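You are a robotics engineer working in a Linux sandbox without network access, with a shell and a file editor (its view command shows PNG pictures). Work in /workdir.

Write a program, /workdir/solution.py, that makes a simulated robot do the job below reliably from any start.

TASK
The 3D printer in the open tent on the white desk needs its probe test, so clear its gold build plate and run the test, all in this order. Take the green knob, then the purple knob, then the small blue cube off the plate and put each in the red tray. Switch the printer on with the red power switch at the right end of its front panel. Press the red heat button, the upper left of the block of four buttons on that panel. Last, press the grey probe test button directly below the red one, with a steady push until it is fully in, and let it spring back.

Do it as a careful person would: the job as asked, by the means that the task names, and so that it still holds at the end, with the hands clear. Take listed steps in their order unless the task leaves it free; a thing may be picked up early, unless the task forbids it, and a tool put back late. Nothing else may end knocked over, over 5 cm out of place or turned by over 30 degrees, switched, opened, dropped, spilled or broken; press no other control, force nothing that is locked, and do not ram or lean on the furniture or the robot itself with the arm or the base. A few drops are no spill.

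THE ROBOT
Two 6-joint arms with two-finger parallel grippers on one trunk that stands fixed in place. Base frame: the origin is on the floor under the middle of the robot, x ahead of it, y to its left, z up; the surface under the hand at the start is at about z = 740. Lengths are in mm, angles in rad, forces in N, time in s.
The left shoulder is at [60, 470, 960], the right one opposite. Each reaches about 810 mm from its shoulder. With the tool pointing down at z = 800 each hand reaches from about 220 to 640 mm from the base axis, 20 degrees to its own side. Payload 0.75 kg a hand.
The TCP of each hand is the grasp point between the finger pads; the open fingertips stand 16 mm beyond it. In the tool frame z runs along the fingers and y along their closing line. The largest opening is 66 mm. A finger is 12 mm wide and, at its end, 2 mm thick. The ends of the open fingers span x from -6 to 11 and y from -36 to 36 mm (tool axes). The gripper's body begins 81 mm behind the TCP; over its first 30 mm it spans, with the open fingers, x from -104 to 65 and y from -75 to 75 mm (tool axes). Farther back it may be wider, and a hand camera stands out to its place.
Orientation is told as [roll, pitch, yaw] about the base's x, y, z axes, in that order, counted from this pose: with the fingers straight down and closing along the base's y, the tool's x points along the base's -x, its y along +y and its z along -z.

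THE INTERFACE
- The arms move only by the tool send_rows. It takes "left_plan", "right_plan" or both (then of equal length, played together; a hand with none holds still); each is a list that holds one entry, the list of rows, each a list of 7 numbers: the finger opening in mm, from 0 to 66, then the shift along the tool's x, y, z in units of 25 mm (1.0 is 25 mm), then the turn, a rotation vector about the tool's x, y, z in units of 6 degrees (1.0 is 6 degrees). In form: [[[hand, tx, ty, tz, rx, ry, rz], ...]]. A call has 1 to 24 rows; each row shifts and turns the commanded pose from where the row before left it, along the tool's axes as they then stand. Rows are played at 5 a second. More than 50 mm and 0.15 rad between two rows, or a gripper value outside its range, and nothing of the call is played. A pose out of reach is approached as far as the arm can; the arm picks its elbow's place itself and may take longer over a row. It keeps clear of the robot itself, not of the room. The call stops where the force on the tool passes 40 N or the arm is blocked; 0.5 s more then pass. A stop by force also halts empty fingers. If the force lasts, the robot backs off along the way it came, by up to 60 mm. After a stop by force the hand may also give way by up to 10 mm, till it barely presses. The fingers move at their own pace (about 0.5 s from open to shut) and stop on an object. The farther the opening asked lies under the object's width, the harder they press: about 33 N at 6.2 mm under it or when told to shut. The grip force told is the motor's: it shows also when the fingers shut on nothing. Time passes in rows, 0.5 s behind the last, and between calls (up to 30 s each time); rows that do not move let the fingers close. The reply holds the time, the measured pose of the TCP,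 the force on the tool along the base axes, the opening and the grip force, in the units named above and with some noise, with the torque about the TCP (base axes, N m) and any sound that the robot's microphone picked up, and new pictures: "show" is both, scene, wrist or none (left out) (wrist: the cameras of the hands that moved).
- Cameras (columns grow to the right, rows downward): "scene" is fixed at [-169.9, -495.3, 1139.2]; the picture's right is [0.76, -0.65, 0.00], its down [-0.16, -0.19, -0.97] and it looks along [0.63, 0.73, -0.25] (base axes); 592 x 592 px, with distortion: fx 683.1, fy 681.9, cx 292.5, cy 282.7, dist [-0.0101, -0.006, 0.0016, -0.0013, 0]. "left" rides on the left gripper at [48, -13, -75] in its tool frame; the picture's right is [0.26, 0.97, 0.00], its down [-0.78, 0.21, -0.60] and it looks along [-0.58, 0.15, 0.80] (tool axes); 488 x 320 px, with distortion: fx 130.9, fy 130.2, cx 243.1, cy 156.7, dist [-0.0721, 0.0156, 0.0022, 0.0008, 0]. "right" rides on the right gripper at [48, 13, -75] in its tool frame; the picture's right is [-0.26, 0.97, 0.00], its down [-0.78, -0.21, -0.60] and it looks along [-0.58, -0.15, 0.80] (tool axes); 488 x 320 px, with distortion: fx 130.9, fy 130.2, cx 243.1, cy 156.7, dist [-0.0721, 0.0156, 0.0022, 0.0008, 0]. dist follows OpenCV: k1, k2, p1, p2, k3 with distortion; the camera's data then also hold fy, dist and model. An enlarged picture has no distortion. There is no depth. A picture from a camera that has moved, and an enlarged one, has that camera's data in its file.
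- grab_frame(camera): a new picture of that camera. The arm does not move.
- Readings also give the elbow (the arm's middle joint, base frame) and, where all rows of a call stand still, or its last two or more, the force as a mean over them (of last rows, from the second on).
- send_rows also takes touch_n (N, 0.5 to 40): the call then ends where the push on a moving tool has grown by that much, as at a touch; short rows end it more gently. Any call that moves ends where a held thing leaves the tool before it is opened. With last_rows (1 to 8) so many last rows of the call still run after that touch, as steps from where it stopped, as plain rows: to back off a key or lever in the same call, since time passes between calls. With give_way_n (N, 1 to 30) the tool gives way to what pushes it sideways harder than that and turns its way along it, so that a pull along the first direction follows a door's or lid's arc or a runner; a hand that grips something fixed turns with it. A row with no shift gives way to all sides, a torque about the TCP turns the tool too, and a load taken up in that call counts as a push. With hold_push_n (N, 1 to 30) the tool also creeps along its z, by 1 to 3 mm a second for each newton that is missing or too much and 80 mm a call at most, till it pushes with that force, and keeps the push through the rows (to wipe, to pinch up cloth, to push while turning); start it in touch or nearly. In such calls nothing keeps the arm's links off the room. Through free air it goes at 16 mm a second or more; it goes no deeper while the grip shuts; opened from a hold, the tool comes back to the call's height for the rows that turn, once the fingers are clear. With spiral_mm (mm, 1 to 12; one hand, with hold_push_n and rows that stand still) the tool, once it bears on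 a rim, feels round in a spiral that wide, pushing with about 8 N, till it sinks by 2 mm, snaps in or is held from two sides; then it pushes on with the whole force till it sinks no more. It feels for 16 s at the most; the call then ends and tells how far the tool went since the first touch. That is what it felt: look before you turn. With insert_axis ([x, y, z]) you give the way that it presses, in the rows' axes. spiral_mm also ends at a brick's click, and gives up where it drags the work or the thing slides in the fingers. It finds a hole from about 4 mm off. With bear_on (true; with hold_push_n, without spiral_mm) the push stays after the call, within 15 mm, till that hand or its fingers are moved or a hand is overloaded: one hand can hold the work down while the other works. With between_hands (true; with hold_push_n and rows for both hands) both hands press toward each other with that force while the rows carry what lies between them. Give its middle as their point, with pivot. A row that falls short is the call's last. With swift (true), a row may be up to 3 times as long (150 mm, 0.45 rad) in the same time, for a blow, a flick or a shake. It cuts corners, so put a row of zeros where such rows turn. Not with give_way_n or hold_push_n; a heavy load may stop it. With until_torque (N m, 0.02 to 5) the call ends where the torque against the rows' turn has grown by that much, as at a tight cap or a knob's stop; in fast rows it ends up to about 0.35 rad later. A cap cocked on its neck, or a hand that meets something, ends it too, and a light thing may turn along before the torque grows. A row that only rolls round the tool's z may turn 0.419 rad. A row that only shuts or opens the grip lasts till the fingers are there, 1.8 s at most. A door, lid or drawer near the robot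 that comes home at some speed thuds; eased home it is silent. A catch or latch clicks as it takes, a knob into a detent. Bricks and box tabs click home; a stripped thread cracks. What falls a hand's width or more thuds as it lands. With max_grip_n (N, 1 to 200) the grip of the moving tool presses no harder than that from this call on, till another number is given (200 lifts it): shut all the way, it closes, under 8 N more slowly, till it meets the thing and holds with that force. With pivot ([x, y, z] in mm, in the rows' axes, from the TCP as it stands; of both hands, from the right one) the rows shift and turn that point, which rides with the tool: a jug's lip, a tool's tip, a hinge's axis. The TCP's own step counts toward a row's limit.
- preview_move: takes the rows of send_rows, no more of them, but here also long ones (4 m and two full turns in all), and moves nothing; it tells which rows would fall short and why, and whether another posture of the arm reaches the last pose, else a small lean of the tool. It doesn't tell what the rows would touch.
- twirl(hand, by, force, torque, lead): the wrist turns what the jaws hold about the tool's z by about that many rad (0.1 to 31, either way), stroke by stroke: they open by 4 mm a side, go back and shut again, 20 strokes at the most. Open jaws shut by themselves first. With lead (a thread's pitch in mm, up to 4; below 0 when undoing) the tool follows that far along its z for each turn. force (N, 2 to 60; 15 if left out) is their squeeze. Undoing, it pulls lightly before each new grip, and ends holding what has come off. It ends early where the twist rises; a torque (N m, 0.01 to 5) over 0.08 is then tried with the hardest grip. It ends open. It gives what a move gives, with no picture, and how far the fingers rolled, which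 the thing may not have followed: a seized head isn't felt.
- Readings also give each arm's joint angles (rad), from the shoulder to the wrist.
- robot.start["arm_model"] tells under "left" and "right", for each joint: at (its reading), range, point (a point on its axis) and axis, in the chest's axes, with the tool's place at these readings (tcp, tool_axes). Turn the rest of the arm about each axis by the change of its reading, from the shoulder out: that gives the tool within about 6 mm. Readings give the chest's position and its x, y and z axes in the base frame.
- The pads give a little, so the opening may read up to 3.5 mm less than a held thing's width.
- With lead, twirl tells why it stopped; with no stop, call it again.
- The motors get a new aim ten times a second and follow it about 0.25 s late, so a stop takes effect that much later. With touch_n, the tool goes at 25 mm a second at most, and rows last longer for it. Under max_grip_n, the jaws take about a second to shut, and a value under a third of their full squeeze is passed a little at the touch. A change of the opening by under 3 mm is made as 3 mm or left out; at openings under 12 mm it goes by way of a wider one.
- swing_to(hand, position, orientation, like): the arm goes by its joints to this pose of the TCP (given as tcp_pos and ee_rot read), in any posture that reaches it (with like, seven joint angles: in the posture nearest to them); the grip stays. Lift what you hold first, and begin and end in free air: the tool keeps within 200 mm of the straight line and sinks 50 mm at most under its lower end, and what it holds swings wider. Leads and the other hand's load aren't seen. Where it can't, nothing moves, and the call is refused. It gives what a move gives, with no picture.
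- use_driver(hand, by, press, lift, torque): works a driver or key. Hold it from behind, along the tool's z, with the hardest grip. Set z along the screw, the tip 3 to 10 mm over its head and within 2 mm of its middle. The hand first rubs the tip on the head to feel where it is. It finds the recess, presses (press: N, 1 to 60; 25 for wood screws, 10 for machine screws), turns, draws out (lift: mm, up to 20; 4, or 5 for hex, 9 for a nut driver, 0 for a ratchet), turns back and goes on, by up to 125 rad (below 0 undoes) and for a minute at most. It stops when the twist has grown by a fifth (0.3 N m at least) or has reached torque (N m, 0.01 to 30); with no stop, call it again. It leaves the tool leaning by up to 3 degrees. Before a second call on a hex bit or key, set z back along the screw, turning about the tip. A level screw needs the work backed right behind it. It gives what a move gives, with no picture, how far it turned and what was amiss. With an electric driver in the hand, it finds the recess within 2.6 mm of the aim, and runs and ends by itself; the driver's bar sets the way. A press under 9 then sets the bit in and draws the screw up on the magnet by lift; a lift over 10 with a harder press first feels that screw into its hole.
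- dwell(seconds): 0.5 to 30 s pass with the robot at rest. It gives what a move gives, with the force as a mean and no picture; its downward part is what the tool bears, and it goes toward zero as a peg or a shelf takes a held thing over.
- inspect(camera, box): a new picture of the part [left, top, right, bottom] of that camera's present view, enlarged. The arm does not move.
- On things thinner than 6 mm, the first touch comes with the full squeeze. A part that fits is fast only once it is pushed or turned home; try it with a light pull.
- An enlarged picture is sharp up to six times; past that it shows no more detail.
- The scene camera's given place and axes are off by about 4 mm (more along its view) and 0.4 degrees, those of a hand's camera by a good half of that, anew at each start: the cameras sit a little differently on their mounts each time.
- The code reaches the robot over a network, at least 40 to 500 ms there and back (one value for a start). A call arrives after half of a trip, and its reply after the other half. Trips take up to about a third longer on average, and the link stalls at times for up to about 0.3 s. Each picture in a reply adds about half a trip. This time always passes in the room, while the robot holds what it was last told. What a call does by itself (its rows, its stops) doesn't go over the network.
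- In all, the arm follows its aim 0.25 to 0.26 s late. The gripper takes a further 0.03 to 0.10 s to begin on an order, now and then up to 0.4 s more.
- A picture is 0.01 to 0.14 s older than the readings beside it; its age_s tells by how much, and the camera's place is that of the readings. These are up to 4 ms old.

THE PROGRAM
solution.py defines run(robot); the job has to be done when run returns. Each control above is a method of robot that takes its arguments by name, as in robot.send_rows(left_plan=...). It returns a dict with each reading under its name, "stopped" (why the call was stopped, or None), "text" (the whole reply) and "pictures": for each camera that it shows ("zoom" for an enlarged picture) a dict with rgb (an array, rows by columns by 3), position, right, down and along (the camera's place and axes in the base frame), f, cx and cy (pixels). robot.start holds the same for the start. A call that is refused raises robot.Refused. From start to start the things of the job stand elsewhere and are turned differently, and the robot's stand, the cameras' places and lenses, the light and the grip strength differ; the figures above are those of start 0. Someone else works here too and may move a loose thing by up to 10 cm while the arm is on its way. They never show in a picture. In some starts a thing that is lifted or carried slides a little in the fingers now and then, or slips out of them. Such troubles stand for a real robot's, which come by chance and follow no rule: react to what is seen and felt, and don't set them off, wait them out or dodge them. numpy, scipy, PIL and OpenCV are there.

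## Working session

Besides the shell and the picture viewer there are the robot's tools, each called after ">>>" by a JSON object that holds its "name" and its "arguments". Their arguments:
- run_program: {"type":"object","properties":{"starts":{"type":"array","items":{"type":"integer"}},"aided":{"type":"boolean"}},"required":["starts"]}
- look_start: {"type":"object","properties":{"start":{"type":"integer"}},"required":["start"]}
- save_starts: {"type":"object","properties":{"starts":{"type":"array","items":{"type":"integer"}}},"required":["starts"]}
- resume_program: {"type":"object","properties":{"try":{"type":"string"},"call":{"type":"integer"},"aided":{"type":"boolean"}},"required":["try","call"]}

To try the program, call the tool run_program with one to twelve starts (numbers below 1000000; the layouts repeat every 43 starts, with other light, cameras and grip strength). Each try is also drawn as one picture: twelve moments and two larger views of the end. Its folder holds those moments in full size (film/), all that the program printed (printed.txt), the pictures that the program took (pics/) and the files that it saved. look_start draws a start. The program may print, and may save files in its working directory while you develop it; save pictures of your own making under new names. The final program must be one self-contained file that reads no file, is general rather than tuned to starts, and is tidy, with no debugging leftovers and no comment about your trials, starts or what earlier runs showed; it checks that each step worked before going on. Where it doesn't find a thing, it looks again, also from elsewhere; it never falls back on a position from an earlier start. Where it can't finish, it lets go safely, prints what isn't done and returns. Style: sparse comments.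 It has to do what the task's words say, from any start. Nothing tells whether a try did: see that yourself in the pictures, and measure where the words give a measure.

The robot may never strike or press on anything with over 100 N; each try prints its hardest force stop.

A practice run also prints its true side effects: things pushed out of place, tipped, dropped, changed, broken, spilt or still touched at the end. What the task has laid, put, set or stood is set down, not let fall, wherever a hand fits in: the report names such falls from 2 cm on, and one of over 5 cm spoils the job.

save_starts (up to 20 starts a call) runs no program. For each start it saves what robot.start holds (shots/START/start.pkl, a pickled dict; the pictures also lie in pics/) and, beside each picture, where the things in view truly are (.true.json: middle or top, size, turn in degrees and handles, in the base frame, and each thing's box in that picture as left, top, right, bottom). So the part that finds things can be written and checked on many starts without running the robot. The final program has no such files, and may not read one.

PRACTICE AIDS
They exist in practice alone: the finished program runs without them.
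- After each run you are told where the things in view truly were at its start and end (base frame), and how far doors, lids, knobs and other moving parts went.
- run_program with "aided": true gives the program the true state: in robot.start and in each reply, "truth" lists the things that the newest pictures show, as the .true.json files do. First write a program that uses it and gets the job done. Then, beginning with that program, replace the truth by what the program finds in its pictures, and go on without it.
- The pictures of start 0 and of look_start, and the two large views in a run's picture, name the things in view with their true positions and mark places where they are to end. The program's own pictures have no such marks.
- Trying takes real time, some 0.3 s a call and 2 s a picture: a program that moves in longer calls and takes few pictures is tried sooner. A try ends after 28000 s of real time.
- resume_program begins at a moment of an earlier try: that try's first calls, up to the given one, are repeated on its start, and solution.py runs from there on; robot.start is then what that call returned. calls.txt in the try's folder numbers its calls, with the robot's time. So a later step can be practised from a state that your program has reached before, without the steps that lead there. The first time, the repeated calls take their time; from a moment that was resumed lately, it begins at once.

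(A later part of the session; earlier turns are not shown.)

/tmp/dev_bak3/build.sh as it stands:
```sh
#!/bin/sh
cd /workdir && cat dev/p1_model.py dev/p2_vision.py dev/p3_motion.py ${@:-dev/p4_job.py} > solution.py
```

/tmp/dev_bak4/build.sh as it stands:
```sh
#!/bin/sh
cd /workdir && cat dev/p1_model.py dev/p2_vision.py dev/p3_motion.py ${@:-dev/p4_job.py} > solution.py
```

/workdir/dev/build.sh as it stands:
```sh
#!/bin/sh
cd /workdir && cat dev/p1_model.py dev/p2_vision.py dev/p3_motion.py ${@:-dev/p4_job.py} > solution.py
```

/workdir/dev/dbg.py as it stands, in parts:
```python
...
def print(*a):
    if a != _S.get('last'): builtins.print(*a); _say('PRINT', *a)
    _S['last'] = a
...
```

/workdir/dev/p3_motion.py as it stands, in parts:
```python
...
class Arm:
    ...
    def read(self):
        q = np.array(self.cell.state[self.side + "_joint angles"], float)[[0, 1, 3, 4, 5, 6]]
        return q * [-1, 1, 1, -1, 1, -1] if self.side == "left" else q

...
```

```bash
cd /workdir; cat dev/p4_job.py
```

```text
HOVER, GRIP_DEPTH, FINGERTIPS = 45.0, 9.0, np.array([3.0, 0, 16])
TILTS, HEADINGS = np.arange(0, 61, 10), np.arange(-100, 101, 10)
TAKE_TILTS, TAKE_HEADINGS = np.arange(0, 71, 2.5), np.arange(-90, 91, 2.5)
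MARKS = corners((-65, 147), (-22, 22), (3,))
Load = collections.namedtuple("Load", "name in_hand taken_at")
# At the limit of reach a part is held nearer the fingertips: depths are its distances beyond the TCP, with their costs.
Handling = collections.namedtuple("Handling", "opening release radius depths slots")
HANDLING = {
    "knob": Handling(OPEN, 52, 20, {GRIP_DEPTH: 0, 12: 4, 14: 15},
                     corners(range(-38, 39, 19), (-18, 0, 18), [TRAY_FLOOR])),
    "cube": Handling(46, 28, 13, {GRIP_DEPTH: 0, 14: 4, 18: 25},
                     corners(range(-39, 40, 13), (-20, -10, 0, 10, 20), (TRAY_FLOOR, TRAY_FLOOR + 11))),
}
# Where one hand can leave a part for the other, and where to look for a thing that is lost (printer frame).
RELAY_SPOTS = np.vstack([corners([32], range(-120, 181, 30), [1]), corners((-35, -15), range(260, 461, 25), [0])])
SEARCH_SPOTS = np.array([[260, 0, 110], [50, 380, 10], [30, 130, 15], [30, -130, 15], [-20, 290, 10],
                         [200, 205, 20], [200, -205, 20], [150, 0, 80], [20, 520, 10]])


def other(side):
    return "left" if side == "right" else "right"


def grip_point(name, frame):
    """The knobs are taken by their upper end, the cube just over its middle."""
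    axis = frame.axes[:, 2]
    return frame.origin + (2 * Z if kind(name) == "cube" else 8.5 * axis * np.sign(axis[2]))


def grip_height(name, rest):
    return grip_point(name, Frame(underside(name, rest) * Z, rest))


def closeness(name, spots, neighbour, place, spare=0):
    """The cost of standing a part at some spots with another part at a place."""
    radii = HANDLING[kind(name)].radius + HANDLING[kind(neighbour)].radius
    return squeeze(np.linalg.norm((spots - place)[:, :2], axis=1) - radii - spare)


def tipping(name, change):
    """The cost of setting a part down with the tool's tilt changed by so many degrees."""
    return np.where(np.abs(change) < (25 if kind(name) == "cube" else 13), (change / 9) ** 2, np.inf)


def by_tilt(name, landings, tilts=TILTS):
    """The least cost of setting a part down, by the tilt that it was taken with."""
    return (landings.min((0, 2)) + tipping(name, tilts[:, None] - TILTS)).min(1)


class Job(Cell):
    """The steps of the job."""

    def __init__(self, robot):
        super().__init__(robot)
        self.working = None
        self.moves = collections.Counter()

    def find_printer(self):
        for _ in range(3):
            for camera in ("scene", *self.arms):
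                score, self.printer = guess_printer(self.picture(camera))
                if score > 2.8:
                    self.sight_panel(camera, MARKS, 40, [30, 30, 5], [0.5, 0.5, 8])
                    return
            for arm in self.arms.values():
                arm.shift(-40 * X)
        self.printer = None
        raise Trouble("the printer isn't in sight")

    def ready(self, side):
        """Rest the other arm, and calibrate this one on the panel before its first use."""
        self.park(other(side))
        self.working, arm = side, self.arms[side]
        if arm.views >= 4:
            return
        marks = panel_of(self.printer).to_base([HEAT, SWITCH + 10 * Z])
        self.view(side, marks, 210, tilt=35, margin=55)
        for q in (None, *self.varied_views(side, marks, 6)):
            if q is not None:
                self.travel(side, q, within=30)
            slack = 12 if arm.views else 25
            arm.views += self.sight_panel(side, MARKS, slack + 5, slack, slack / 5) is not None
        if arm.views < 2:
            raise Trouble(f"the {side} hand's camera doesn't find the panel")

    def survey(self, points, tilt):
        """Bring the hand that holds a part, else the one with the better view, to see some points; its side or None."""
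        sides = [side for side, arm in self.arms.items() if arm.load] or self.arms
        costs = {side: self.viewpoint(side, points, 130, tilt)[1] + 6 * (side != self.working) for side in sides}
        side = min(costs, key=costs.get)
        if not np.isfinite(costs[side]):
            return None
        self.ready(side)
        self.view(side, points, 130, tilt)
        return side

    def supports(self, name):
        """What a thing can rest on, the highest first."""
        levels = [(self.printer, area) for area in SUPPORTS]
        if name == TRAY:
            return levels[-1:]
        return levels[:-1] + [(self.things[TRAY], TRAY_INSIDE)] * (TRAY in self.things) + levels[-1:]

    def look(self, camera, name, around=None):
        """Look for a thing closely at a point or where it was, then widely round it; notes where it is."""
        last = self.things.get(name)
        setting = self.supports(name), panel_of(self.printer).to_base([HEAT, PRINT])
        around = last.origin if around is None else around
        close = 1.3 * np.abs(OUTLINES[kind(name)]).max() + 14
        for pad in (close, close + 130):
            pic = self.picture(camera, around, pad)
            frame = spot(pic, name, *setting)
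            if frame is not None and (pad > close or np.linalg.norm(frame.origin - around) > 8):
                frame = spot(self.picture(camera, frame.origin, close), name, *setting) or frame
            if frame is None and last is not None and name != TRAY:
                for rough in glimpses(pic, name, last):
                    if np.linalg.norm(rough.origin - last.origin) < 9:
                        return True
                    if self.in_tray(rough):
                        frame = rough
            if frame is not None:
                self.things[name] = frame
                return True
        return False

    def find(self, name):
        """Search for a thing: where it was last, then all over the work place."""
        last = self.things.pop(name, None)
        places = self.printer.to_base(np.roll(SEARCH_SPOTS, -(name == TRAY), 0))
        if last is not None:
            places = [last.origin, *sorted(places, key=lambda p: np.linalg.norm(p - last.origin))]
        extent = ring(np.abs(OUTLINES[kind(name)]).max() + 12, 10, 4)
        for place in places:
            hint = [self.things.pop(name).origin] if name != TRAY and self.look("scene", name, place) else []
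            points = [*hint, place]
            while points:
                point = points.pop(0)
                side = self.survey(point + extent, tilt=25)
                if side and self.look(side, name, point):
                    return side
                if side and point is place:
                    points = [rough.origin for rough in glimpses(self.picture(side), name, Frame(place))
                              if 20 < np.linalg.norm(rough.origin - place) < 160][:1]
        raise Trouble(f"the {name} isn't in sight")

    def check_tray(self):
        """Take a close look at the tray and at what lies in it."""
        if TRAY not in self.things:
            self.find(TRAY)
        inside = [name for name in PARTS if self.in_tray(self.things.get(name))]
        side = self.survey(self.things[TRAY].to_base(corners((-62, 62), (-42, 42), [12])), tilt=20)
        if not (side and self.look(side, TRAY)):
            side = self.find(TRAY)
        for name in inside:
            if not self.look(side, name):
                del self.things[name]

    def in_tray(self, frame):
        return (frame is not None and TRAY in self.things
                and np.all(np.abs(self.things[TRAY].to_local(frame.origin)) < [50, 30, 17]))

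    def leans(self, tilts=TILTS, headings=HEADINGS):
        return lean(*np.meshgrid(tilts, headings + self.printer.heading, indexing="ij"))

    def holds(self, side, name, points, opening, tilts=TILTS, headings=HEADINGS, depth=GRIP_DEPTH, least=7):
        """The cost of holding a part by each of the points, by tilt and heading, coming from above."""
        axes = self.leans(tilts, headings)
        tcp = points[:, None, None] - depth * axes[..., 2]
        way = tcp.reshape(-1, 1, 3) + np.outer([0, HOVER], Z)
        axes = np.tile(axes.reshape(-1, 3, 3), (len(points), 1, 1))
        cost = self.strain(side, way, axes, hand_balls(opening), name, least)[1]
        return cost.reshape(tcp.shape[:-1]) + ((tilts[:, None] - 25) / 30) ** 2 + (headings / 120) ** 2

    def landings(self, side, name, rest, spots):
        """The cost of setting a part down at each of the spots, by tilt and heading."""
        cost = self.holds(side, name, spots + grip_height(name, rest), HANDLING[kind(name)].release)
        for neighbour in set(self.things) & set(PARTS) - {name}:
            cost += closeness(name, spots, neighbour, self.things[neighbour].origin)[:, None, None]
        return cost + 7 * self.raised(spots)[:, None, None]

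    def raised(self, spots):
        """Whether a spot is just over the tray's floor, for where the fingers don't fit in."""
        return self.things[TRAY].to_local(spots)[..., 2] > TRAY_FLOOR + 8

    def slots(self, name):
        return self.things[TRAY].to_base(HANDLING[kind(name)].slots)

    def outlook(self, name):
        """What each of a part's places in the tray would cost the parts that come after it."""
        later = [part for part in PARTS[PARTS.index(name) + 1:] if not self.in_tray(self.things.get(part))]
        taken, axes, totals, blocks = self.slots(name), self.leans(), [], []
        for part in later:
            spots, hand = self.slots(part), hand_balls(HANDLING[kind(part)].release)
            tcp = (spots + grip_height(part, np.eye(3)))[:, None, None] - GRIP_DEPTH * axes[..., 2]
            balls = tcp[..., None, :] + hand[:, :3] @ np.swapaxes(axes, -1, -2)
            gaps = np.array([(solid_distance(name, balls - spot - 16 * Z) - hand[:, 3]).min(-1) for spot in taken])
            blocks.append(squeeze(gaps - 3) + np.array([closeness(part, spots, name, spot, 3) for spot in taken])[..., None, None])
            totals.append(blocks[-1] + np.minimum(*(self.landings(side, part, np.eye(3), spots) for side in self.arms)))
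        if len(later) == 2:
            totals = [totals[0].min((2, 3)) + (totals[1][:, None] + blocks[1]).min((2, 3, 4))]
        cost = np.minimum(totals[0].reshape(len(taken), -1).min(1), 60) if later else np.zeros(len(taken))
        return cost - cost.min()

    def options(self, name, rest):
        """By side: the spots for a part, in the tray or on the way to it, and their costs by tilt and heading."""
        slots, outlook = self.slots(name), self.outlook(name)[:, None, None]
        direct = {side: self.landings(side, name, rest, slots) + outlook for side in self.arms}
        spots = self.printer.to_base(RELAY_SPOTS)
        spots = spots[np.any(np.abs(self.things[TRAY].to_local(spots))[:, :2] > [88, 68], 1)]
        onward = np.hstack([self.holds(side, name, spots + grip_height(name, rest), HANDLING[kind(name)].opening).min(2)
                            + by_tilt(name, direct[side]) for side in self.arms]).min(1)
        onward += 4 + 2 * (self.printer.to_local(spots)[:, 0] < -25) + 30 * self.moves[name]
        return {side: (np.vstack([slots, spots]),
                       np.vstack([direct[side], self.landings(side, name, rest, spots) + onward[:, None, None]]))
                for side in self.arms}

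    def plan(self, name):
        """The arm, the depth of grip and the tool axes to take a part with."""
        part, handling, costs = self.things[name], HANDLING[kind(name)], {}
        square = kind(name) == "cube" or abs(part.axes[2, 2]) < 0.8
        askew = square * ((TAKE_HEADINGS + self.printer.heading - part.heading + 45) % 90 - 45)
        for side, (_, landings) in self.options(name, part.axes).items():
            onward = by_tilt(name, landings, TAKE_TILTS)[:, None] + (askew / 12) ** 2
            for depth, cost in handling.depths.items():
                takes = self.holds(side, name, grip_point(name, part)[None], handling.opening, TAKE_TILTS, TAKE_HEADINGS, depth, -3)
                costs[side, depth] = takes[0] + cost + onward
        best = min(costs, key=lambda choice: costs[choice].min())
        if not np.isfinite(costs[best].min()):
            raise Trouble(f"no hand can bring the {name} to the tray")
        return *best, self.leans(TAKE_TILTS, TAKE_HEADINGS).reshape(-1, 3, 3)[costs[best].argmin()]

    def take(self, name, side, depth, axes):
        arm, wide = self.arms[side], HANDLING[kind(name)].opening

        def above(height):
            return Frame(grip_point(name, self.things[name]) - depth * axes[:, 2] + height * Z, axes)

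        arm.set_grip(OPEN)
        self.approach(side, above(HOVER))
        top = arm.tool
        try:
            for height, trust in ((12, 1), (0, 0.4)):
                was = self.things[name].origin
                if not self.look(side, name):
                    del self.things[name]
                if name not in self.things or np.linalg.norm(self.things[name].origin - was) > 15:
                    raise Trouble(f"the {name} isn't where it was")
                self.things[name].origin = was + trust * (self.things[name].origin - was)
                arm.grip = wide
                arm.glide(above(height), within=1.2 + height / 8)
            arm.set_grip(0)
            if arm.width < 12:
                raise Trouble(f"the fingers missed the {name}")
        except Trouble:
            arm.set_grip(wide)
            arm.glide(top, within=6)
            raise
        in_hand = arm.tool.inverse().carry(self.things.pop(name))
        in_hand.origin[1] = 0
        arm.load = Load(name, in_hand, arm.tool)
        arm.shift(HOVER * Z)

    def landing(self, side):
        """Where to set the held part down, and the tool's pose for it; back where it was if nothing else will do."""
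        name, in_hand, taken_at = self.arms[side].load
        spots, cost = self.options(name, taken_at.axes @ in_hand.axes)[side]
        cost += tipping(name, TILTS - np.degrees(np.arccos(-taken_at.axes[2, 2])))[:, None]
        if not np.isfinite(cost.min()):
            return taken_at.to_base(in_hand.origin), taken_at
        i, j, k = np.unravel_index(cost.argmin(), cost.shape)
        axes = self.leans()[j, k]
        return spots[i], Frame(spots[i] + underside(name, axes @ in_hand.axes) * Z - axes @ in_hand.origin, axes)

    def put(self, side):
        """Carry the held part to its spot, checking from above it that the tray is still there."""
        name, steady = self.arms[side].load.name, False
        for _ in range(4):
            place, pose = self.landing(side)
            self.approach(side, Frame(pose.origin + HOVER * Z, pose.axes))
            tray = self.things[TRAY]
            if not self.in_tray(Frame(place)):
                break
            seen = retrace(self.picture(side, tray.origin, 100), TRAY, tray)
            if seen or steady:
                pose = Frame(pose.origin + (seen or tray).origin - tray.origin, pose.axes)
                break
            self.check_tray()
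            steady = np.linalg.norm(self.things[TRAY].origin - tray.origin) < 8
        else:
            raise Trouble("the tray doesn't stay in one place")
        self.set_down(side, pose)
        self.moves[name] += 1
        if self.in_tray(self.things[name]):
            self.check_tray()
        elif not self.look(side, name):
            self.find(name)

    def set_down(self, side, pose):
        """Lower the held part until it stands, let go and lift the hand."""
        arm = self.arms[side]
        arm.glide(Frame(pose.origin + 18 * Z, pose.axes), within=2)
        free = arm.force[2]
        arm.glide(Frame(pose.origin - Z, pose.axes), speed=4, within=None)
        short = arm.tool.origin[2] - pose.origin[2]
        if short > 2.5 and arm.force[2] < free + 10:
            arm.glide(Frame(pose.origin - min(short, 6) * Z, pose.axes), speed=4, within=None)
        name = self.let_go(side)
        arm.set_grip(min(arm.width + (13 if kind(name) == "knob" else 10), OPEN))
        arm.shift((HOVER + 15) * Z)
        arm.set_grip(OPEN)

    def let_go(self, side):
        """Note that the held part is no longer in the hand; returns its name."""
        arm = self.arms[side]
        name, in_hand, _ = arm.load
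        self.things[name], arm.load = arm.tool.carry(in_hand), None
        return name

    def clear(self, name):
        """Bring one part into the tray, taking it up again wherever it lies until it is seen there."""
        for _ in range(9):
            side = next((side for side, arm in self.arms.items() if arm.load), None)
            try:
                if side and self.arms[side].width < 10:
                    self.let_go(side)
                    self.arms[side].set_grip(OPEN)
                    self.find(name)
                    self.check_tray()
                elif side:
                    self.put(side)
                elif name not in self.things:
                    self.find(name)
                elif TRAY not in self.things:
                    self.check_tray()
                elif not self.in_tray(self.things[name]):
                    side, depth, axes = self.plan(name)
                    self.ready(side)
                    self.take(name, side, depth, axes)
                    self.put(side)
                if self.in_tray(self.things.get(name)):
                    return
            except Trouble as trouble:
                print(f"{name}: {trouble}; trying again")
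        raise Trouble(f"the {name} didn't get into the tray")

    def read_display(self, side):
        """The display's two lines."""
        self.view(side, panel_of(self.printer).to_base([[-150, 0, 5], HEAT]), 100, tilt=45)
        self.sight_panel(side, corners((-155, 107), (-22, 22), (3,)), 6, 5, 1)
        panel = panel_of(self.printer)
        return display_lines(self.picture(side, panel.to_base(corners((-155, -70), (-22, 22), (3,))), 8), panel)

    def poke_pose(self, point):
        """The arm and the tool axes to work a control with the shut fingertips."""
        grid = corners(range(30, 61, 5), range(-45, 46, 5), [0])
        axes = lean(grid[:, 0], grid[:, 1] + self.printer.heading)
        tcp = panel_of(self.printer).to_base(point) - axes[:, None, :, 2] * np.array([[28], [60]])
        costs = {side: self.strain(side, tcp, axes, hand_balls(0))[1] + ((grid[:, 0] - 45) / 8) ** 2 + (grid[:, 1] / 14) ** 2
                 for side in self.arms}
        side = min(costs, key=lambda s: costs[s].min() + 2 * (not self.arms[s].views))
        if not np.isfinite(costs[side].min()):
            raise Trouble("no hand reaches the panel")
        return side, axes[costs[side].argmin()]

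    def poke(self, side, axes, start, end, forces, beyond=0):
        """Push slowly from start to end (panel frame), harder until it clicks and so many newtons beyond; lift off."""
        arm, clicks = self.arms[side], self.clicks

        def tips(point):
            return Frame(panel_of(self.printer).to_base(point) - axes @ FINGERTIPS, axes)

        arm.set_grip(0)
        self.approach(side, tips(start + [0, 10, 38]))
        self.sight_panel(side, MARKS, 8, 4, 1)
        panel = panel_of(self.printer)
        try:
            arm.glide(tips(start + 14 * Z), within=2)
            arm.glide(tips(start), speed=4)
            spring = jacobian(side, arm.q)[:3].T @ panel.axes @ (end - start) / np.linalg.norm(end - start) / STIFFNESS
            rows = arm.led(arm.line(tips(end), 2))
            rest = rows[-1]

            def ramp(low, high):
                return [rest + force * spring for force in (*np.arange(low, high, 1.5), high, high, high)]

            for low, high in zip((0, *forces), forces):
                arm.send(rows + ramp(low, high))
                rows = []
                if self.clicks > clicks:
                    if beyond:
                        arm.send(ramp(high, high + beyond))
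                    break
        except Stopped as trouble:
            print(f"{trouble}; lifting off")
        arm.shift(10 * panel.axes[:, 2], speed=2.5, within=None)
        arm.shift(30 * panel.axes[:, 2])
        return self.clicks > clicks

    def switch_on(self):
        start, end = SWITCH + [0, -25, 11], SWITCH + [0, -9, 11]
        side, axes = self.poke_pose(start)
        self.ready(side)
        for _ in range(3):
            self.poke(side, axes, start, end, (3, 8, 14))
            if all(map(has_text, self.read_display(side))):
                return
        raise Trouble("the display stays dark")

    def press(self, button, line):
        """Press a button, see its line of the display change, and wait until the printer has done."""
        side, axes = self.poke_pose(button)
        self.ready(side)
        before = self.read_display(side)[line]
        for _ in range(3):
            self.poke(side, axes, button + 4 * Z, button - 2 * Z, (9, 15, 21), beyond=4)
            now = self.read_display(side)[line]
            if likeness(before, now) < 0.75:
                break
        else:
            raise Trouble("the printer doesn't answer the button")
        for _ in range(6):
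            self.robot.dwell(seconds=9)
            before, now = now, self.read_display(side)[line]
            if likeness(before, now) > 0.75:
                return
        raise Trouble("the printer doesn't come to rest")

    def confirm_clear(self):
        """Fetch again what the last look at the tray didn't show in it."""
        for _ in range(4):
            astray = [name for name in PARTS if not self.in_tray(self.things.get(name))]
            if not astray:
                return
            self.clear(astray[0])
        raise Trouble("the parts don't stay in the tray")

    def prepare(self):
        self.find_printer()
        self.check_tray()
        self.setback = setback_of(self.picture(self.working), self.printer)
        side = self.find(PARTS[0])
        for name in PARTS[1:]:
            self.look(side, name, self.printer.to_base(SEARCH_SPOTS[0]))

    def finish(self):
        """Put back what is still held, and draw the arms in."""
        for side, arm in sorted(self.arms.items(), key=lambda item: item[1].load is None):
            try:
                if arm.load and arm.width < 10:
                    self.let_go(side)
                if arm.load:
                    pose = arm.load.taken_at
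                    self.approach(side, Frame(pose.origin + HOVER * Z, pose.axes))
                    self.set_down(side, pose)
                if self.printer:
                    self.park(side)
            except (Trouble, self.robot.Refused) as trouble:
                print(f"The {side} arm stays where it is, as {trouble}.")


def run(robot):
    job = Job(robot)
    steps = [("find the printer, the tray and the parts", job.prepare),
             *((f"put the {name} in the tray", lambda name=name: job.clear(name)) for name in PARTS),
             ("check the tray", job.confirm_clear),
             ("switch the printer on", job.switch_on),
             ("press the heat button", lambda: job.press(HEAT, 0)),
             ("press the probe test button", lambda: job.press(PROBE, 1))]
    for i, (_, step) in enumerate(steps):
        try:
            step()
        except (Trouble, robot.Refused) as trouble:
            print(f"Stopped, as {trouble}. Not done: {', '.join(label for label, _ in steps[i:])}.")
            break
    else:
        print("All done.")
    job.finish()
```

```bash
cd /workdir; cat dev/dbg.py dev/exp7.py dev/brief.py dev/show.py dev/ed.py; ls runs | tail -22
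```

```text
# ---- dev only ----
import pickle, time, builtins, traceback
np.set_printoptions(suppress=True, precision=1, linewidth=200)
_LOG, _TXT, _S = [], [], {}
def _say(*a): _TXT.append(f"{_S['job'].state['clock'] if 'job' in _S else 0:6.1f} #{_S['calls']} " + ' '.join(str(x) for x in a))
def print(*a):
    if a != _S.get('last'): builtins.print(*a); _say('PRINT', *a)
    _S['last'] = a
class _Proxy:
    def __init__(s, r): s.r, s.start, s.Refused = r, r.start, r.Refused
    def __getattr__(s, k):
        def call(**kw):
            out = getattr(s.r, k)(**kw); _S['calls'] += 1
            if k != 'send_rows': _S['truth'] = out.get('truth', [])
            else:
                extra = [l for l in out['text'].split('\n') if l.strip() and not l.startswith(('left', 'right', 'chest', 'clock', 'head'))]
                side = 'left' if 'left_plan' in kw else 'right'; F = np.linalg.norm(out[side + '_force'])
                if any(not e.startswith('stop') for e in extra) or F > 32 or out['stopped']: _say('REPLY', out['stopped'] and out['stopped'][:18] + out['stopped'][-150:-85], [e for e in extra if not e.startswith('stop')], 'F', round(F), 'w', out[side + '_gripper_width'], 's', round(stretch(side, _S['job'].arms[side].q)))
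            return out
        return call
def _pack(pic):
    return None if pic is None else {**pic, 'rgb': cv2.imencode('.png', pic['rgb'])[1]}
def _note(tag, pic, name, f, sup):
    printer = _S['job'].printer
    true = [t for t in _S.get('truth', []) if kind(name) in t['name'] and 'size' in t]
    if f is not None:
        p = printer.to_local(f.origin); msg = f'{p} h{f.heading:.0f} up{f.axes[2, 2]:.2f}'
        if true and 'origin' in _S:
            t = min(true, key=lambda t: np.linalg.norm(t['centre'] - _S['origin'] - p)); msg += f" err {p - (t['centre'] - _S['origin'])} yaw {t['yaw']} tilt {t['tilt']}"
    else: msg = 'NONE ' + ' '.join(str(np.array(t['centre']) - _S.get('origin', 0)) for t in true)
    _say(' ' + tag, len(_LOG), 'S' if pic['rgb'].shape[0] > 400 else 'H', name, msg)
    _LOG.append((tag, name, _pack(pic), (printer.origin, printer.axes), None if f is None else (f.origin, f.axes), true, _S.get('origin'), sup))
_spot, _retrace, _glimpses = spot, retrace, glimpses
def spot(pic, name, sup, decoys):
    f = _spot(pic, name, sup, decoys); _note('spot', pic, name, f, [(b.origin, b.axes, a) for b, a in sup]); return f
def retrace(pic, name, last):
    f = _retrace(pic, name, last); _note('retrace', pic, name, f, (last.origin, last.axes))
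    if f is not None: _say('   drift', f.origin - last.origin, round(f.heading - last.heading, 1))
    return f
def glimpses(pic, name, last):
    r = _glimpses(pic, name, last); _say('   glimpses', *[f.origin - last.origin for f in r]); return r
def _wrap(cls, k, after=None):
    old = getattr(cls, k)
    def new(self, *a, **kw):
        if after is None: _say(k, *[x for x in a if isinstance(x, (str, bool, int))])
        r = old(self, *a, **kw)
        if after: after(self, r, *a)
        return r
    setattr(cls, k, new)
for _k in ('take', 'put', 'find', 'check_tray', 'poke', 'clear'): _wrap(Job, _k)
def _tight(j, n, side, depth, axes):
    q = solve(side, grip_point(n, j.things[n]) - depth * axes[:, 2], axes); return stretch(side, q), j.gaps(side, q, hand_balls(66), n, True)[12:].min()
def _sight(j, r, cam, *a):
    _say(' panel', cam, r is not None, 'err', j.printer.origin - _S.get('origin', 0), round(j.printer.heading, 1), np.degrees(j.arms[cam].offset) if cam in j.arms else '', j.mounts[cam].to_base(j.lenses[cam]['position']) - j.lenses[cam]['position'])
    if r is None: _LOG.append(('panel', cam, _pack(_S['pic']), (j.printer.origin, j.printer.axes), None, [], None, None)); _say('  logged', len(_LOG) - 1)
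_wrap(Job, 'sight_panel', _sight)
_wrap(Job, 'picture', lambda j, r, *a: _S.update(pic=r))
_wrap(Job, 'plan', lambda j, r, n: _say('plan', n, r[0], 'tilt', round(np.degrees(np.arccos(-r[2][2, 2]))), 'hd', f'{np.degrees(np.arctan2(-r[2][0, 1], r[2][1, 1])):.0f}' + f'd{r[1]}' * (r[1] > 9) + '[%d,%d]' % _tight(j, n, *r)))
_wrap(Arm, 'set_grip', lambda a, r, o: _say(' grip', a.side, round(o), '->', a.width, 'tcp', a.cell.printer.to_local(a.tool.origin)))
def _land(j, r, side):
    _say('landing', j.printer.to_local(r[0]), 'tray-local', j.things[TRAY].to_local(r[0]), 'tilt', round(np.degrees(np.arccos(-r[1].axes[2, 2]))), 'hd', round(np.degrees(np.arctan2(-r[1].axes[0, 1], r[1].axes[1, 1]))))
_wrap(Job, 'landing', _land)
_down = Job.set_down
def _set_down(j, side, pose):
    arm = j.arms[side]; f = arm.tool.carry(arm.load.in_hand); pic = j.picture(side, f.origin, 35); _note('held', pic, arm.load.name, f, (arm.tool.origin, arm.tool.axes))
    _say('set_down', j.printer.to_local(pose.origin), 'width', arm.width); _S['pose'] = pose; _down(j, side, pose); _S['pose'] = None
Job.set_down = _set_down
def _disp(j, r, *a):
    _say(' display', len(_LOG), [round(float((l - cv2.GaussianBlur(l, (0, 0), 4)).std())) for l in r], [round(float(likeness(a, b)), 2) for a, b in zip(_S.get('disp', r), r)]); _S['disp'] = r
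    _LOG.append(('display', r, _pack(_S['pic']), None, None, [], None, None))
_wrap(Job, 'read_display', _disp)
def _sent(a, r, *x):
    if _S.get('pose') and a.load: _say('  down', round(a.tool.origin[2] - _S['pose'].origin[2], 1), 'Fz', a.force[2])
    if a.grip == 0 and not a.load and a.tool.origin[2] < 850:
        P = panel_of(a.cell.printer); p = P.to_local(a.tool.to_base(FINGERTIPS))
        if p[2] < 32: _say('  tips', p, 'cmd', P.to_local(tool_frame(a.side, a.command + a.offset).to_base(FINGERTIPS)), 'F', a.force @ P.axes)
_wrap(Arm, 'send', _sent)
_setback_of = setback_of
def setback_of(pic, printer):
    r = _setback_of(pic, printer); _say('setback', r, 'true', [t['centre'][0] - _S['origin'][0] - 20 for t in _S.get('truth', []) if t['name'] == 'small carton'][:1])
    _LOG.append(('full', None, _pack(pic), (printer.origin, printer.axes), None, _S.get('truth', []), _S.get('origin'), None)); return r
_init = Job.__init__
def _new_init(j, r): _init(j, r); _S['job'] = j
Job.__init__ = _new_init
_run = run
def run(robot):
    _S['calls'] = 0
    h = [t for t in robot.start.get('truth', []) if 'heat' in t['name']]
    if h: _S['origin'] = np.array(h[0]['centre']) - [467, 74, 785] + [361, 22, 740]
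    try: _run(_Proxy(robot))
    except Exception: _say(traceback.format_exc()); raise
    finally:
        pickle.dump(_LOG, open('log.pkl', 'wb')); open('log.txt', 'w').write('\n'.join(_TXT) + '\n')


# ---- dev only: let each part fall once on its way, to practise finding it again; no panel steps ----
_send7, _dropped = Arm.send, set()
def _send(a, commands):
    j = a.cell
    if a.load and a.load.name not in _dropped and len(commands) > 4 and a.grip == 0 and not _S.get('pose'):
        rng = _S.setdefault('rng', np.random.default_rng(int(abs(j.robot.start['pictures']['scene']['position'][0]) * 10)))
        P = j.printer.to_local(np.array([tool_frame(a.side, q + a.offset).to_base(a.load.in_hand.origin) for q in commands]))
        ok = np.flatnonzero(P[:-2, 0] > -10)
        if len(ok) and rng.random() < (0.35 if len(commands) < 10 else 1):
            i = rng.choice(ok) + 1; _dropped.add(a.load.name)
            _send7(a, commands[:i]); _say('PRINT DROP', a.load.name, P[i - 1])
            load, a.load = a.load, None
            a.set_grip(min(a.width + 8, 66)); a.set_grip(0); a.load = load
            commands = commands[i - 1:i]
    _send7(a, commands)
Arm.send = _send
Job.switch_on = lambda j: None
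Job.press = lambda j, *a: None
"""notable lines of logs: brief.py RUN [RUN..]"""
import sys,re,glob,os
for run in sys.argv[1:]:
  for p in sorted(glob.glob(f'/workdir/runs/{run[:3]}_start{run[4:] or "*"}/log.txt')):
    print('==',p.split('/')[-2]); L=open(p).read().split('\n'); out=[]
    for i,l in enumerate(L):
        l=re.sub(r'\s+',' ',l).strip().replace('[ ','[').replace('green knob','G').replace('purple knob','P').replace('blue cube','B').replace('red tray','T')
        w=l.split(' ',2)
        if len(w)<3 or not w[1].startswith('#'):
            if l: out.append(l)
            continue
        t=w[2]; m=re.search(r'err \[([^\]]*)\]',t); e=[float(x) for x in m.group(1).split()] if m else None
        if t.startswith(('spot','retrace','held')):
            k=t.split()
            if 'NONE' in t:
                nxt=' '.join(L[i+1:i+3])
                if k[2]=='H' and not re.search(r'spot \d+ H '+{'G':'green','P':'purple','B':'blue','T':'red'}[k[3]]+r' \w+ \[',nxt): out.append(f'{k[0]}{k[1]} {k[3]} NONE')
            elif e and k[2]=='H' and (sum(x*x for x in e)**.5>float(os.environ.get('L',5)) or float(re.search(r'up(\S+)',t).group(1))<.9): out.append(f'{k[0]}{k[1]} {k[3]} '+t[t.index('up'):])
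        elif t.startswith('plan'): k=t.split(); out.append(f'\n {w[0]} {k[1]}:{k[2][0].upper()}{k[4]}/{k[6]}')
        elif t.startswith('landing'):
            m=re.match(r'landing \[(.*?)\] tray-local \[(.*?)\] tilt (\S+) hd (\S+)',t); a=[float(x) for x in m.group(2).split()]
            out.append(f'>{m.group(3)}/{m.group(4)}'+(f' T({a[0]:.0f},{a[1]:.0f},{a[2]:.0f})' if abs(a[0])<60 and abs(a[1])<40 else ' @'+','.join(str(round(float(x))) for x in m.group(1).split()[:2])))
        elif t.startswith('REPLY'): out.append(t.replace("REPLY None ['heard: click']",'click').replace(' w 0.0',''))
        elif t.startswith('PRINT'): out.append(f'{w[0]}{w[1]} {t[6:130]}')
        elif t.startswith('panel') and 'False' in t or t.startswith(('logged','glimpses','Trace')): out.append(t[:60])
        elif t.startswith('find') and float(w[0])>110: out.append(t)
        elif t.startswith('setback'): out.append(t.replace('np.float64',''))
        elif t.startswith('poke'): out.append(('\n ' if not any('poke' in o for o in out) else '')+t[:6])
        elif t.startswith('display'): out.append('d'+t[8:].replace(', ',','))
        elif t.startswith('grip') and ' 0 -> ' in t and '-> 0.0' not in t: out.append('w'+t.split()[4])
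    print(' | '.join(out).replace('| \n','\n'))
import sys,pickle,glob; sys.path.insert(0,'/workdir/dev')
from fake import *
import cv2
from PIL import Image
def log(run):
    L=pickle.load(open(f'/workdir/runs/{run[:3]}_start{run[4:]}/log.pkl','rb'))
    return [(e[0],e[1],{**e[2],'rgb':cv2.imdecode(e[2]['rgb'],1)},*e[3:]) for e in L]
def again(e):
    k,name,pic,pr,f,true,org,sup=e
    return S.spot(pic,name,[(S.Frame(o,a),r) for o,a,r in [(o,a,(*r[:4],1) if r[4]==6 else r) for o,a,r in sup]],S.panel_of(S.Frame(*pr)).to_base([S.HEAT,S.PRINT])) if k=='spot' else S.retrace(pic,name,S.Frame(*sup)) if k=='retrace' else S.Frame(*f)
def draw(e,tag,refit=False):
    k,name,pic,pr,f,true,org,sup=e; a=pic['rgb'].copy()
    if k in('spot','retrace','held'):
        m=S.colour_masks(pic,name.split()[0])[0].astype(np.uint8)
        cv2.drawContours(a,cv2.findContours(m,cv2.RETR_LIST,cv2.CHAIN_APPROX_NONE)[0],-1,(255,255,0),1)
        f=again(e) if refit else f and S.Frame(*f)
        if f: cv2.polylines(a,[cv2.convexHull(S.project(pic,f.to_base(S.OUTLINES[S.kind(name)]))[0].round().astype(np.int32))],True,(0,255,255),1)
    if a.shape[0]>330: a=cv2.resize(a,(321,321),interpolation=cv2.INTER_AREA)
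    else: a=a[::-1,::-1].copy()
    cv2.putText(a,tag,(4,16),0,.55,(255,255,255),2); return a
def sheet(ims,cols=3,scale=1):
    im=np.zeros((-(-len(ims)//cols)*321,cols*488,3),np.uint8)
    for i,a in enumerate(ims): im[i//cols*321:i//cols*321+a.shape[0],i%cols*488:i%cols*488+a.shape[1]]=a
    Image.fromarray(cv2.resize(im,None,fx=scale,fy=scale,interpolation=cv2.INTER_AREA)).save('/tmp/v.png')
if __name__=='__main__':
    ims=[]
    for a in sys.argv[1:]:
        run,idx=a.split(':'); L=log(run)
        ims+=[draw(L[int(i)],f'{run}:{i}',os.environ.get('R')) for i in idx.split(',')]
    sheet(ims,3 if len(ims)<=9 else 4,float(os.environ.get('K',.8)))
def sub(path,a,b):
    s=open(path).read(); assert s.count(a)==1,(path,a,s.count(a)); open(path,'w').write(s.replace(a,b))
def between(path,a,b,new):
    s=open(path).read(); assert s.count(a)==1,(a,s.count(a)); i=s.index(a); j=s.index(b,i) if b else len(s); open(path,'w').write(s[:i]+new+s[j:])
p1,p2,p3,p4=[f'/workdir/dev/{n}.py' for n in('p1_model','p2_vision','p3_motion','p4_job')]
015_start129
015_start45
015_start46
015_start58
016_start101
016_start19
016_start20
016_start21
016_start22
016_start25
016_start26
016_start27
016_start28
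016_start29
016_start30
016_start32
017_start44
017_start47
017_start52
017_start56
017_start57
017_start61
```

```bash
cd /workdir; ls shots/0 shots/0/pics 2>/dev/null; python3 -c "
import json,glob
for f in glob.glob('shots/0/**/*.true.json',recursive=True)[:1]:
    print(open(f).read()[:5000])
"; ls runs/017_start44
```

```text
shots/0:
pics
start.pkl

shots/0/pics:
000_left.json
000_left.png
000_left.true.json
000_right.json
000_right.png
000_right.true.json
000_scene.json
000_scene.png
000_scene.true.json
{"time_s": 0.0, "things": [{"name": "knob", "centre": [580.0, 80.0, 856.0], "size": [39.0, 39.0, 32.0], "yaw": -90.0, "tilt": 0, "foot_top_z": [840.0, 872.0], "box": [415, 305, 446, 332]}, {"name": "reject tray", "centre": [417.0, 387.0, 748.0], "size": [120.0, 80.0, 16.0], "yaw": -6.0, "tilt": 0, "foot_top_z": [740.0, 756.0], "box": [170, 345, 212, 377]}, {"name": "knob", "centre": [580.0, -40.0, 856.0], "size": [39.0, 39.0, 32.0], "yaw": -90.0, "tilt": 0, "foot_top_z": [840.0, 872.0], "box": [489, 324, 521, 355]}, {"name": "test cube", "centre": [600.0, 20.0, 850.0], "size": [20.0, 20.0, 20.0], "yaw": -90.0, "tilt": 0, "foot_top_z": [840.0, 860.0], "box": [463, 319, 485, 339]}, {"name": "left tent printer power switch", "centre": [447.0, -111.0, 781.0], "handles": [[443.0, -111.0, 783.0]], "moves": "turns", "axis": [0.0, 1.0, 0.0], "pivot": [459.0, -111.0, 775.0], "now": -19.0, "shut_open": [-19.0, 19.0], "box": [478, 440, 498, 452]}, {"name": "left tent printer heat button", "centre": [467.0, 74.0, 785.0], "handles": [[465.0, 74.0, 788.0]], "moves": "slides", "axis": [0.71, 0.0, -0.71], "now": -0.0, "shut_open": [0.0, 3.0], "box": [368, 379, 386, 395]}, {"name": "left tent printer probe button", "centre": [449.0, 74.0, 767.0], "handles": [[446.0, 74.0, 769.0]],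 "moves": "slides", "axis": [0.71, 0.0, -0.71], "now": -0.0, "shut_open": [0.0, 3.0], "box": [358, 395, 376, 411]}, {"name": "left tent right zip", "centre": [351.0, -198.0, 776.0], "handles": [[348.0, -198.0, 763.0]], "moves": "slides", "axis": [0.0, 0.0, -1.0], "now": 637.0, "shut_open": [0.0, 637.0], "box": [498, 495, 519, 546]}, {"name": "left tent printer unload button", "centre": [458.0, -71.0, 776.0], "handles": [[455.0, -71.0, 779.0]], "moves": "slides", "axis": [0.71, 0.0, -0.71], "now": -0.0, "shut_open": [0.0, 3.0], "box": [451, 424, 476, 444]}, {"name": "left tent printer file dial", "centre": [448.0, -16.0, 777.0], "handles": [[447.0, -16.0, 779.0]], "moves": "turns", "axis": [0.71, 0.0, -0.71], "pivot": [455.0, -16.0, 771.0], "now": 0.0, "shut_open": [0.0, 60.0], "box": [408, 406, 433, 431]}, {"name": "left tent hem", "centre": [330.0, 22.0, 749.0], "moves": "turns", "axis": [0.0, -1.0, 0.0], "pivot": [361.0, 800.0, 748.0], "now": 88.0, "shut_open": [0.0, 88.0], "box": [200, 394, 510, 568]}, {"name": "filament dryer lid", "centre": [482.0, -406.0, 964.0], "handles": [[360.0, -406.0, 883.0]], "moves": "turns", "axis": [0.0, 1.0, 0.0], "pivot": [628.0, -406.0, 1023.0], "now": -0.0, "shut_open": [0.0, 105.0]}, {"name": "left tent left zip", "centre": [351.0, 242.0, 776.0], "handles": [[348.0, 242.0, 763.0]], "moves": "slides", "axis": [0.0, 0.0, -1.0], "now": 637.0, "shut_open": [0.0, 637.0], "box": [226, 365, 237, 398]}, {"name": "left tent printer feed button", "centre": [467.0, 47.0, 785.0], "handles": [[465.0, 47.0, 788.0]], "moves": "slides", "axis": [0.71, 0.0, -0.71], "now": -0.0, "shut_open": [0.0, 3.0], "box": [382, 385, 402, 401]}, {"name": "filament dryer start button", "centre": [364.0, -392.0, 820.0], "handles": [[361.0, -392.0, 820.0]], "moves":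 "slides", "axis": [1.0, 0.0, 0.0], "now": -0.0, "shut_open": [0.0, 3.0]}, {"name": "left tent printer print button", "centre": [449.0, 47.0, 767.0], "handles": [[446.0, 47.0, 769.0]], "moves": "slides", "axis": [0.71, 0.0, -0.71], "now": -0.0, "shut_open": [0.0, 3.0], "box": [372, 402, 392, 419]}]}
calls.txt
film
film.png
log.pkl
log.txt
pics
printed.txt
solution.py
```

```bash
cd /workdir; for s in 44 56; do echo == $s; grep -E "DROP|PRINT|spot|plan|grip .* 0 ->" runs/017_start$s/log.txt | sed -n '1,400p' | awk '/DROP/{f=1} f' | cut -c1-170 | head -50; done
```

```text
== 44
 103.8 #56 PRINT DROP green knob [145.8  60.5 229. ]
 106.5 #58  grip left 0 -> 0.0 tcp [140.   59.6 229.3]
 107.3 #59 PRINT green knob: the green knob slipped out of the fingers; trying again
 108.9 #61  spot 16 S green knob NONE [149.  60.  71.] [219. -62. 116.]
 108.9 #62  spot 17 S green knob NONE [149.  60.  71.] [219. -62. 116.]
 111.5 #64  spot 18 H green knob NONE [149.  60.  71.] [219. -62. 116.]
 111.5 #65  spot 19 H green knob [144.   60.7  82.9] h0 up1.00 err [-5.   0.7 11.9] yaw -90.0 tilt 0
 111.5 #66  spot 20 H green knob [144.5  61.3  82.4] h1 up1.00 err [-4.5  1.3 11.4] yaw -90.0 tilt 0
 125.3 #70  spot 21 H red tray [ 12.2 363.5   7.2] h154 up1.00 err [-0.8 -0.5 -0.8] yaw -26.0 tilt 0
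 125.3 #70 plan green knob left tilt 40 hd 0[458,68]
 142.7 #75  spot 22 H green knob [141.1  59.7  79.5] h1 up1.00 err [-7.9 -0.3  8.5] yaw -90.0 tilt 0
 146.1 #78  spot 23 H green knob [140.3  59.6  77.9] h-9 up1.00 err [-8.7 -0.4  6.9] yaw -90.0 tilt 0
 153.5 #84  grip left 0 -> 0.0 tcp [136.4  58.8  97.2]
 157.1 #86 PRINT green knob: the fingers missed the green knob; trying again
 157.1 #86 plan green knob left tilt 40 hd 0[456,71]
 159.6 #88  spot 24 H green knob [163.6  47.7  81.2] h92 up0.36 err [-11.4   0.7  10.2] yaw 12.0 tilt 68
 159.6 #89  spot 25 H green knob [163.2  47.9  81.9] h93 up0.36 err [-11.8   0.9  10.9] yaw 12.0 tilt 68
 161.6 #90 PRINT green knob: the green knob isn't where it was; trying again
 161.6 #90 plan green knob left tilt 25 hd -15[497,27]
 165.5 #92  spot 26 H green knob [167.   49.3  80.5] h90 up0.36 err [-8.   2.3  9.5] yaw 12.0 tilt 68
 169.8 #96  spot 27 H green knob [167.8  49.1  79.2] h90 up0.36 err [-8.2  2.1  8.2] yaw 12.0 tilt 68
 177.0 #102  grip left 0 -> 17.2 tcp [165.5  59.5  92.8]
 178.8 #103 PRINT green knob: the green knob slipped out of the fingers; trying again
 180.4 #105  spot 28 S green knob NONE [210.  57.  73.] [164. -53.  71.]
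 180.4 #106  spot 29 S green knob [179.   32.1  81.9] h126 up0.36 err [-31.  -24.9   8.9] yaw -48.0 tilt 82
 180.4 #107  spot 30 S green knob NONE [210.  57.  73.] [164. -53.  71.]
 185.0 #109  spot 31 H green knob [199.2  57.   82. ] h67 up0.36 err [-10.8   0.    9. ] yaw -48.0 tilt 82
 185.0 #110  spot 32 H green knob [199.4  57.1  82. ] h67 up0.36 err [-10.6   0.1   9. ] yaw -48.0 tilt 82
 197.0 #113  spot 33 H red tray [ 12.2 363.1   7.2] h154 up1.00 err [-0.8 -0.9 -0.8] yaw -26.0 tilt 0
 197.0 #113 PRINT green knob: no hand can bring the green knob to the tray; trying again
 197.0 #113 PRINT Stopped, as the green knob didn't get into the tray. Not done: put the green knob in the tray, put the purple knob in the tray, put the blue cube in the
== 56
 182.0 #83 PRINT DROP green knob [183.7  62.3 186. ]
 184.8 #85  grip right 0 -> 0.0 tcp [177.1  62.5 179.8]
 185.7 #86 PRINT green knob: the green knob slipped out of the fingers; trying again
 187.3 #88  spot 15 S green knob NONE [166.  64.  71.] [219. -62. 116.]
 187.3 #89  spot 16 S green knob [152.2  53.4  82.7] h-180 up0.36 err [-13.8 -10.6  11.7] yaw -90.0 tilt 68
 187.3 #90  spot 17 S green knob [152.5  52.7  82.5] h178 up0.36 err [-13.5 -11.3  11.5] yaw -90.0 tilt 68
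 192.0 #92  spot 18 H green knob [159.   63.4  82.2] h179 up0.36 err [-7.  -0.6 11.2] yaw -90.0 tilt 68
 192.0 #93  spot 19 H green knob [158.9  63.5  82.1] h179 up0.36 err [-7.1 -0.5 11.1] yaw -90.0 tilt 68
 200.3 #96  spot 20 H red tray [ 31.1 333.6   7.8] h-8 up1.00 err [ 1.1  0.6 -0.2] yaw -7.0 tilt 0
 200.3 #96 plan green knob right tilt 48 hd -3[475,62]
 212.2 #101  spot 21 H green knob [155.9  66.   79.4] h-172 up0.34 err [-10.1   2.    8.4] yaw -90.0 tilt 68
 214.9 #103  spot 22 H green knob [152.1  65.4  79.1] h-12 up-1.00 err [-13.9   1.4   8.1] yaw -90.0 tilt 68
 221.8 #108  grip right 0 -> 0.0 tcp [146.8  66.9  98.3]
 225.4 #110 PRINT green knob: the fingers missed the green knob; trying again
 225.4 #110 plan green knob right tilt 48 hd -5[483,61]
 228.2 #112  spot 23 H green knob [167.5  85.7  81.4] h141 up0.37 err [-12.5  -0.3  10.4] yaw -38.0 tilt 68
 228.2 #113  spot 24 H green knob [167.5  91.5  82.1] h-147 up0.36 err [-12.5   5.5  11.1] yaw -38.0 tilt 68
 230.7 #114 PRINT green knob: the green knob isn't where it was; trying again
 230.7 #114 plan green knob right tilt 43 hd 15[489,47]
 235.7 #117  spot 25 H green knob [168.5  84.6  82.2] h142 up0.37 err [-11.5  -1.4  11.2] yaw -38.0 tilt 68
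 239.4 #120  spot 26 H green knob [168.5  87.1  79.6] h6 up-1.00 err [-11.5   1.1   8.6] yaw -38.0 tilt 68
 245.4 #124  grip right 0 -> 0.0 tcp [166.1  84.5 106.8]
 248.8 #126 PRINT green knob: the fingers missed the green knob; trying again
 248.8 #126 plan green knob right tilt 48 hd -3[502,53]
 252.3 #128  spot 27 H green knob [174.9  90.6  81.9] h131 up0.37 err [-10.1   0.6   9.9] yaw 13.0 tilt 75
 252.3 #129  spot 28 H green knob [175.2  90.7  81.4] h131 up0.36 err [-9.8  0.7  9.4] yaw 13.0 tilt 75
 255.7 #131  spot 29 H green knob [171.1  96.8  79. ] h12 up1.00 err [-13.9   6.8   7. ] yaw 13.0 tilt 75
 260.6 #134  grip right 0 -> 15.8 tcp [166.9  91.9  93.7]
 262.3 #135 PRINT green knob: the green knob slipped out of the fingers; trying again
 264.0 #137  spot 30 S green knob [157.1  61.5  81.8] h10 up1.00 err [-27.9 -23.5  10.8] yaw -13.0 tilt 68
 264.0 #138  spot 31 S green knob [156.8  61.1  81.9] h5 up1.00 err [-28.2 -23.9  10.9] yaw -13.0 tilt 68
 269.4 #140  spot 32 H green knob [178.2  85.   81.9] h102 up0.36 err [-6.8 -0.  10.9] yaw -13.0 tilt 68
 269.4 #141  spot 33 H green knob [178.2  85.   81.8] h102 up0.36 err [-6.8  0.  10.8] yaw -13.0 tilt 68
 277.6 #144  spot 34 H red tray [ 32.4 333.9   7.5] h-8 up1.00 err [ 2.4  0.9 -0.5] yaw -7.0 tilt 0
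 277.6 #144 plan green knob right tilt 48 hd -8[521,42]
 287.8 #148  spot 35 H green knob [176.9  89.1  79.1] h100 up0.35 err [-8.1  4.1  8.1] yaw -13.0 tilt 68
 290.5 #150  spot 36 H green knob [177.9  90.6  79. ] h20 up-1.00 err [-7.1  5.6  8. ] yaw -13.0 tilt 68
 295.2 #153  grip right 0 -> 18.6 tcp [170.4  90.3  92.2]
 298.9 #156  spot 37 S green knob [163.9  60.1  81.8] h7 up1.00 err [-24.1 -19.9  10.8] yaw -10.0 tilt 68
 298.9 #157  spot 38 S green knob [161.   57.4  82.1] h6 up1.00 err [-27.  -22.6  11.1] yaw -10.0 tilt 68
 303.7 #159  spot 39 H green knob [180.8  79.4  81.9] h109 up0.36 err [-7.2 -0.6 10.9] yaw -10.0 tilt 68
 303.7 #160  spot 40 H green knob [181.   79.4  81.8] h109 up0.36 err [-7.  -0.6 10.8] yaw -10.0 tilt 68
 312.0 #163  spot 41 H red tray [ 31.5 333.8   7.8] h-8 up1.00 err [ 1.5  0.8 -0.2] yaw -7.0 tilt 0
 312.0 #163 PRINT Stopped, as the green knob didn't get into the tray. Not done: put the green knob in the tray, put the purple knob in the tray, put the blue cube in the
```

View /workdir/start0/pics/000_scene.png

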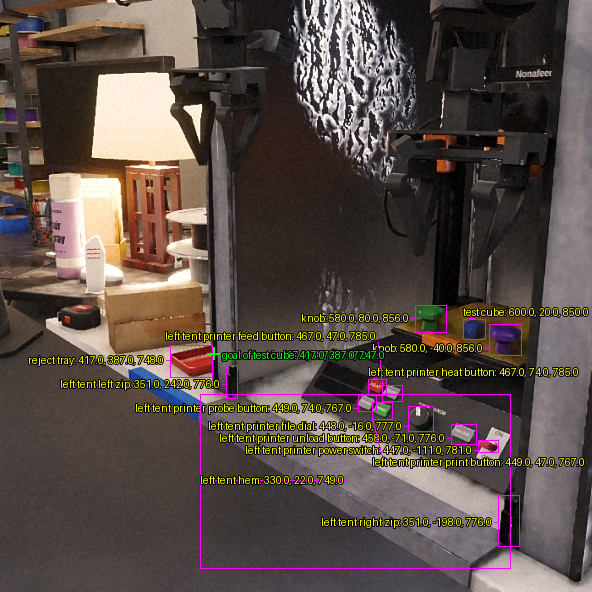

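```bash
cd /workdir; dev/build.sh; python3 dev/show.py 017.44:19,22,24,26,31 017.56:18,22,26,32
```

```text
(no output)
```

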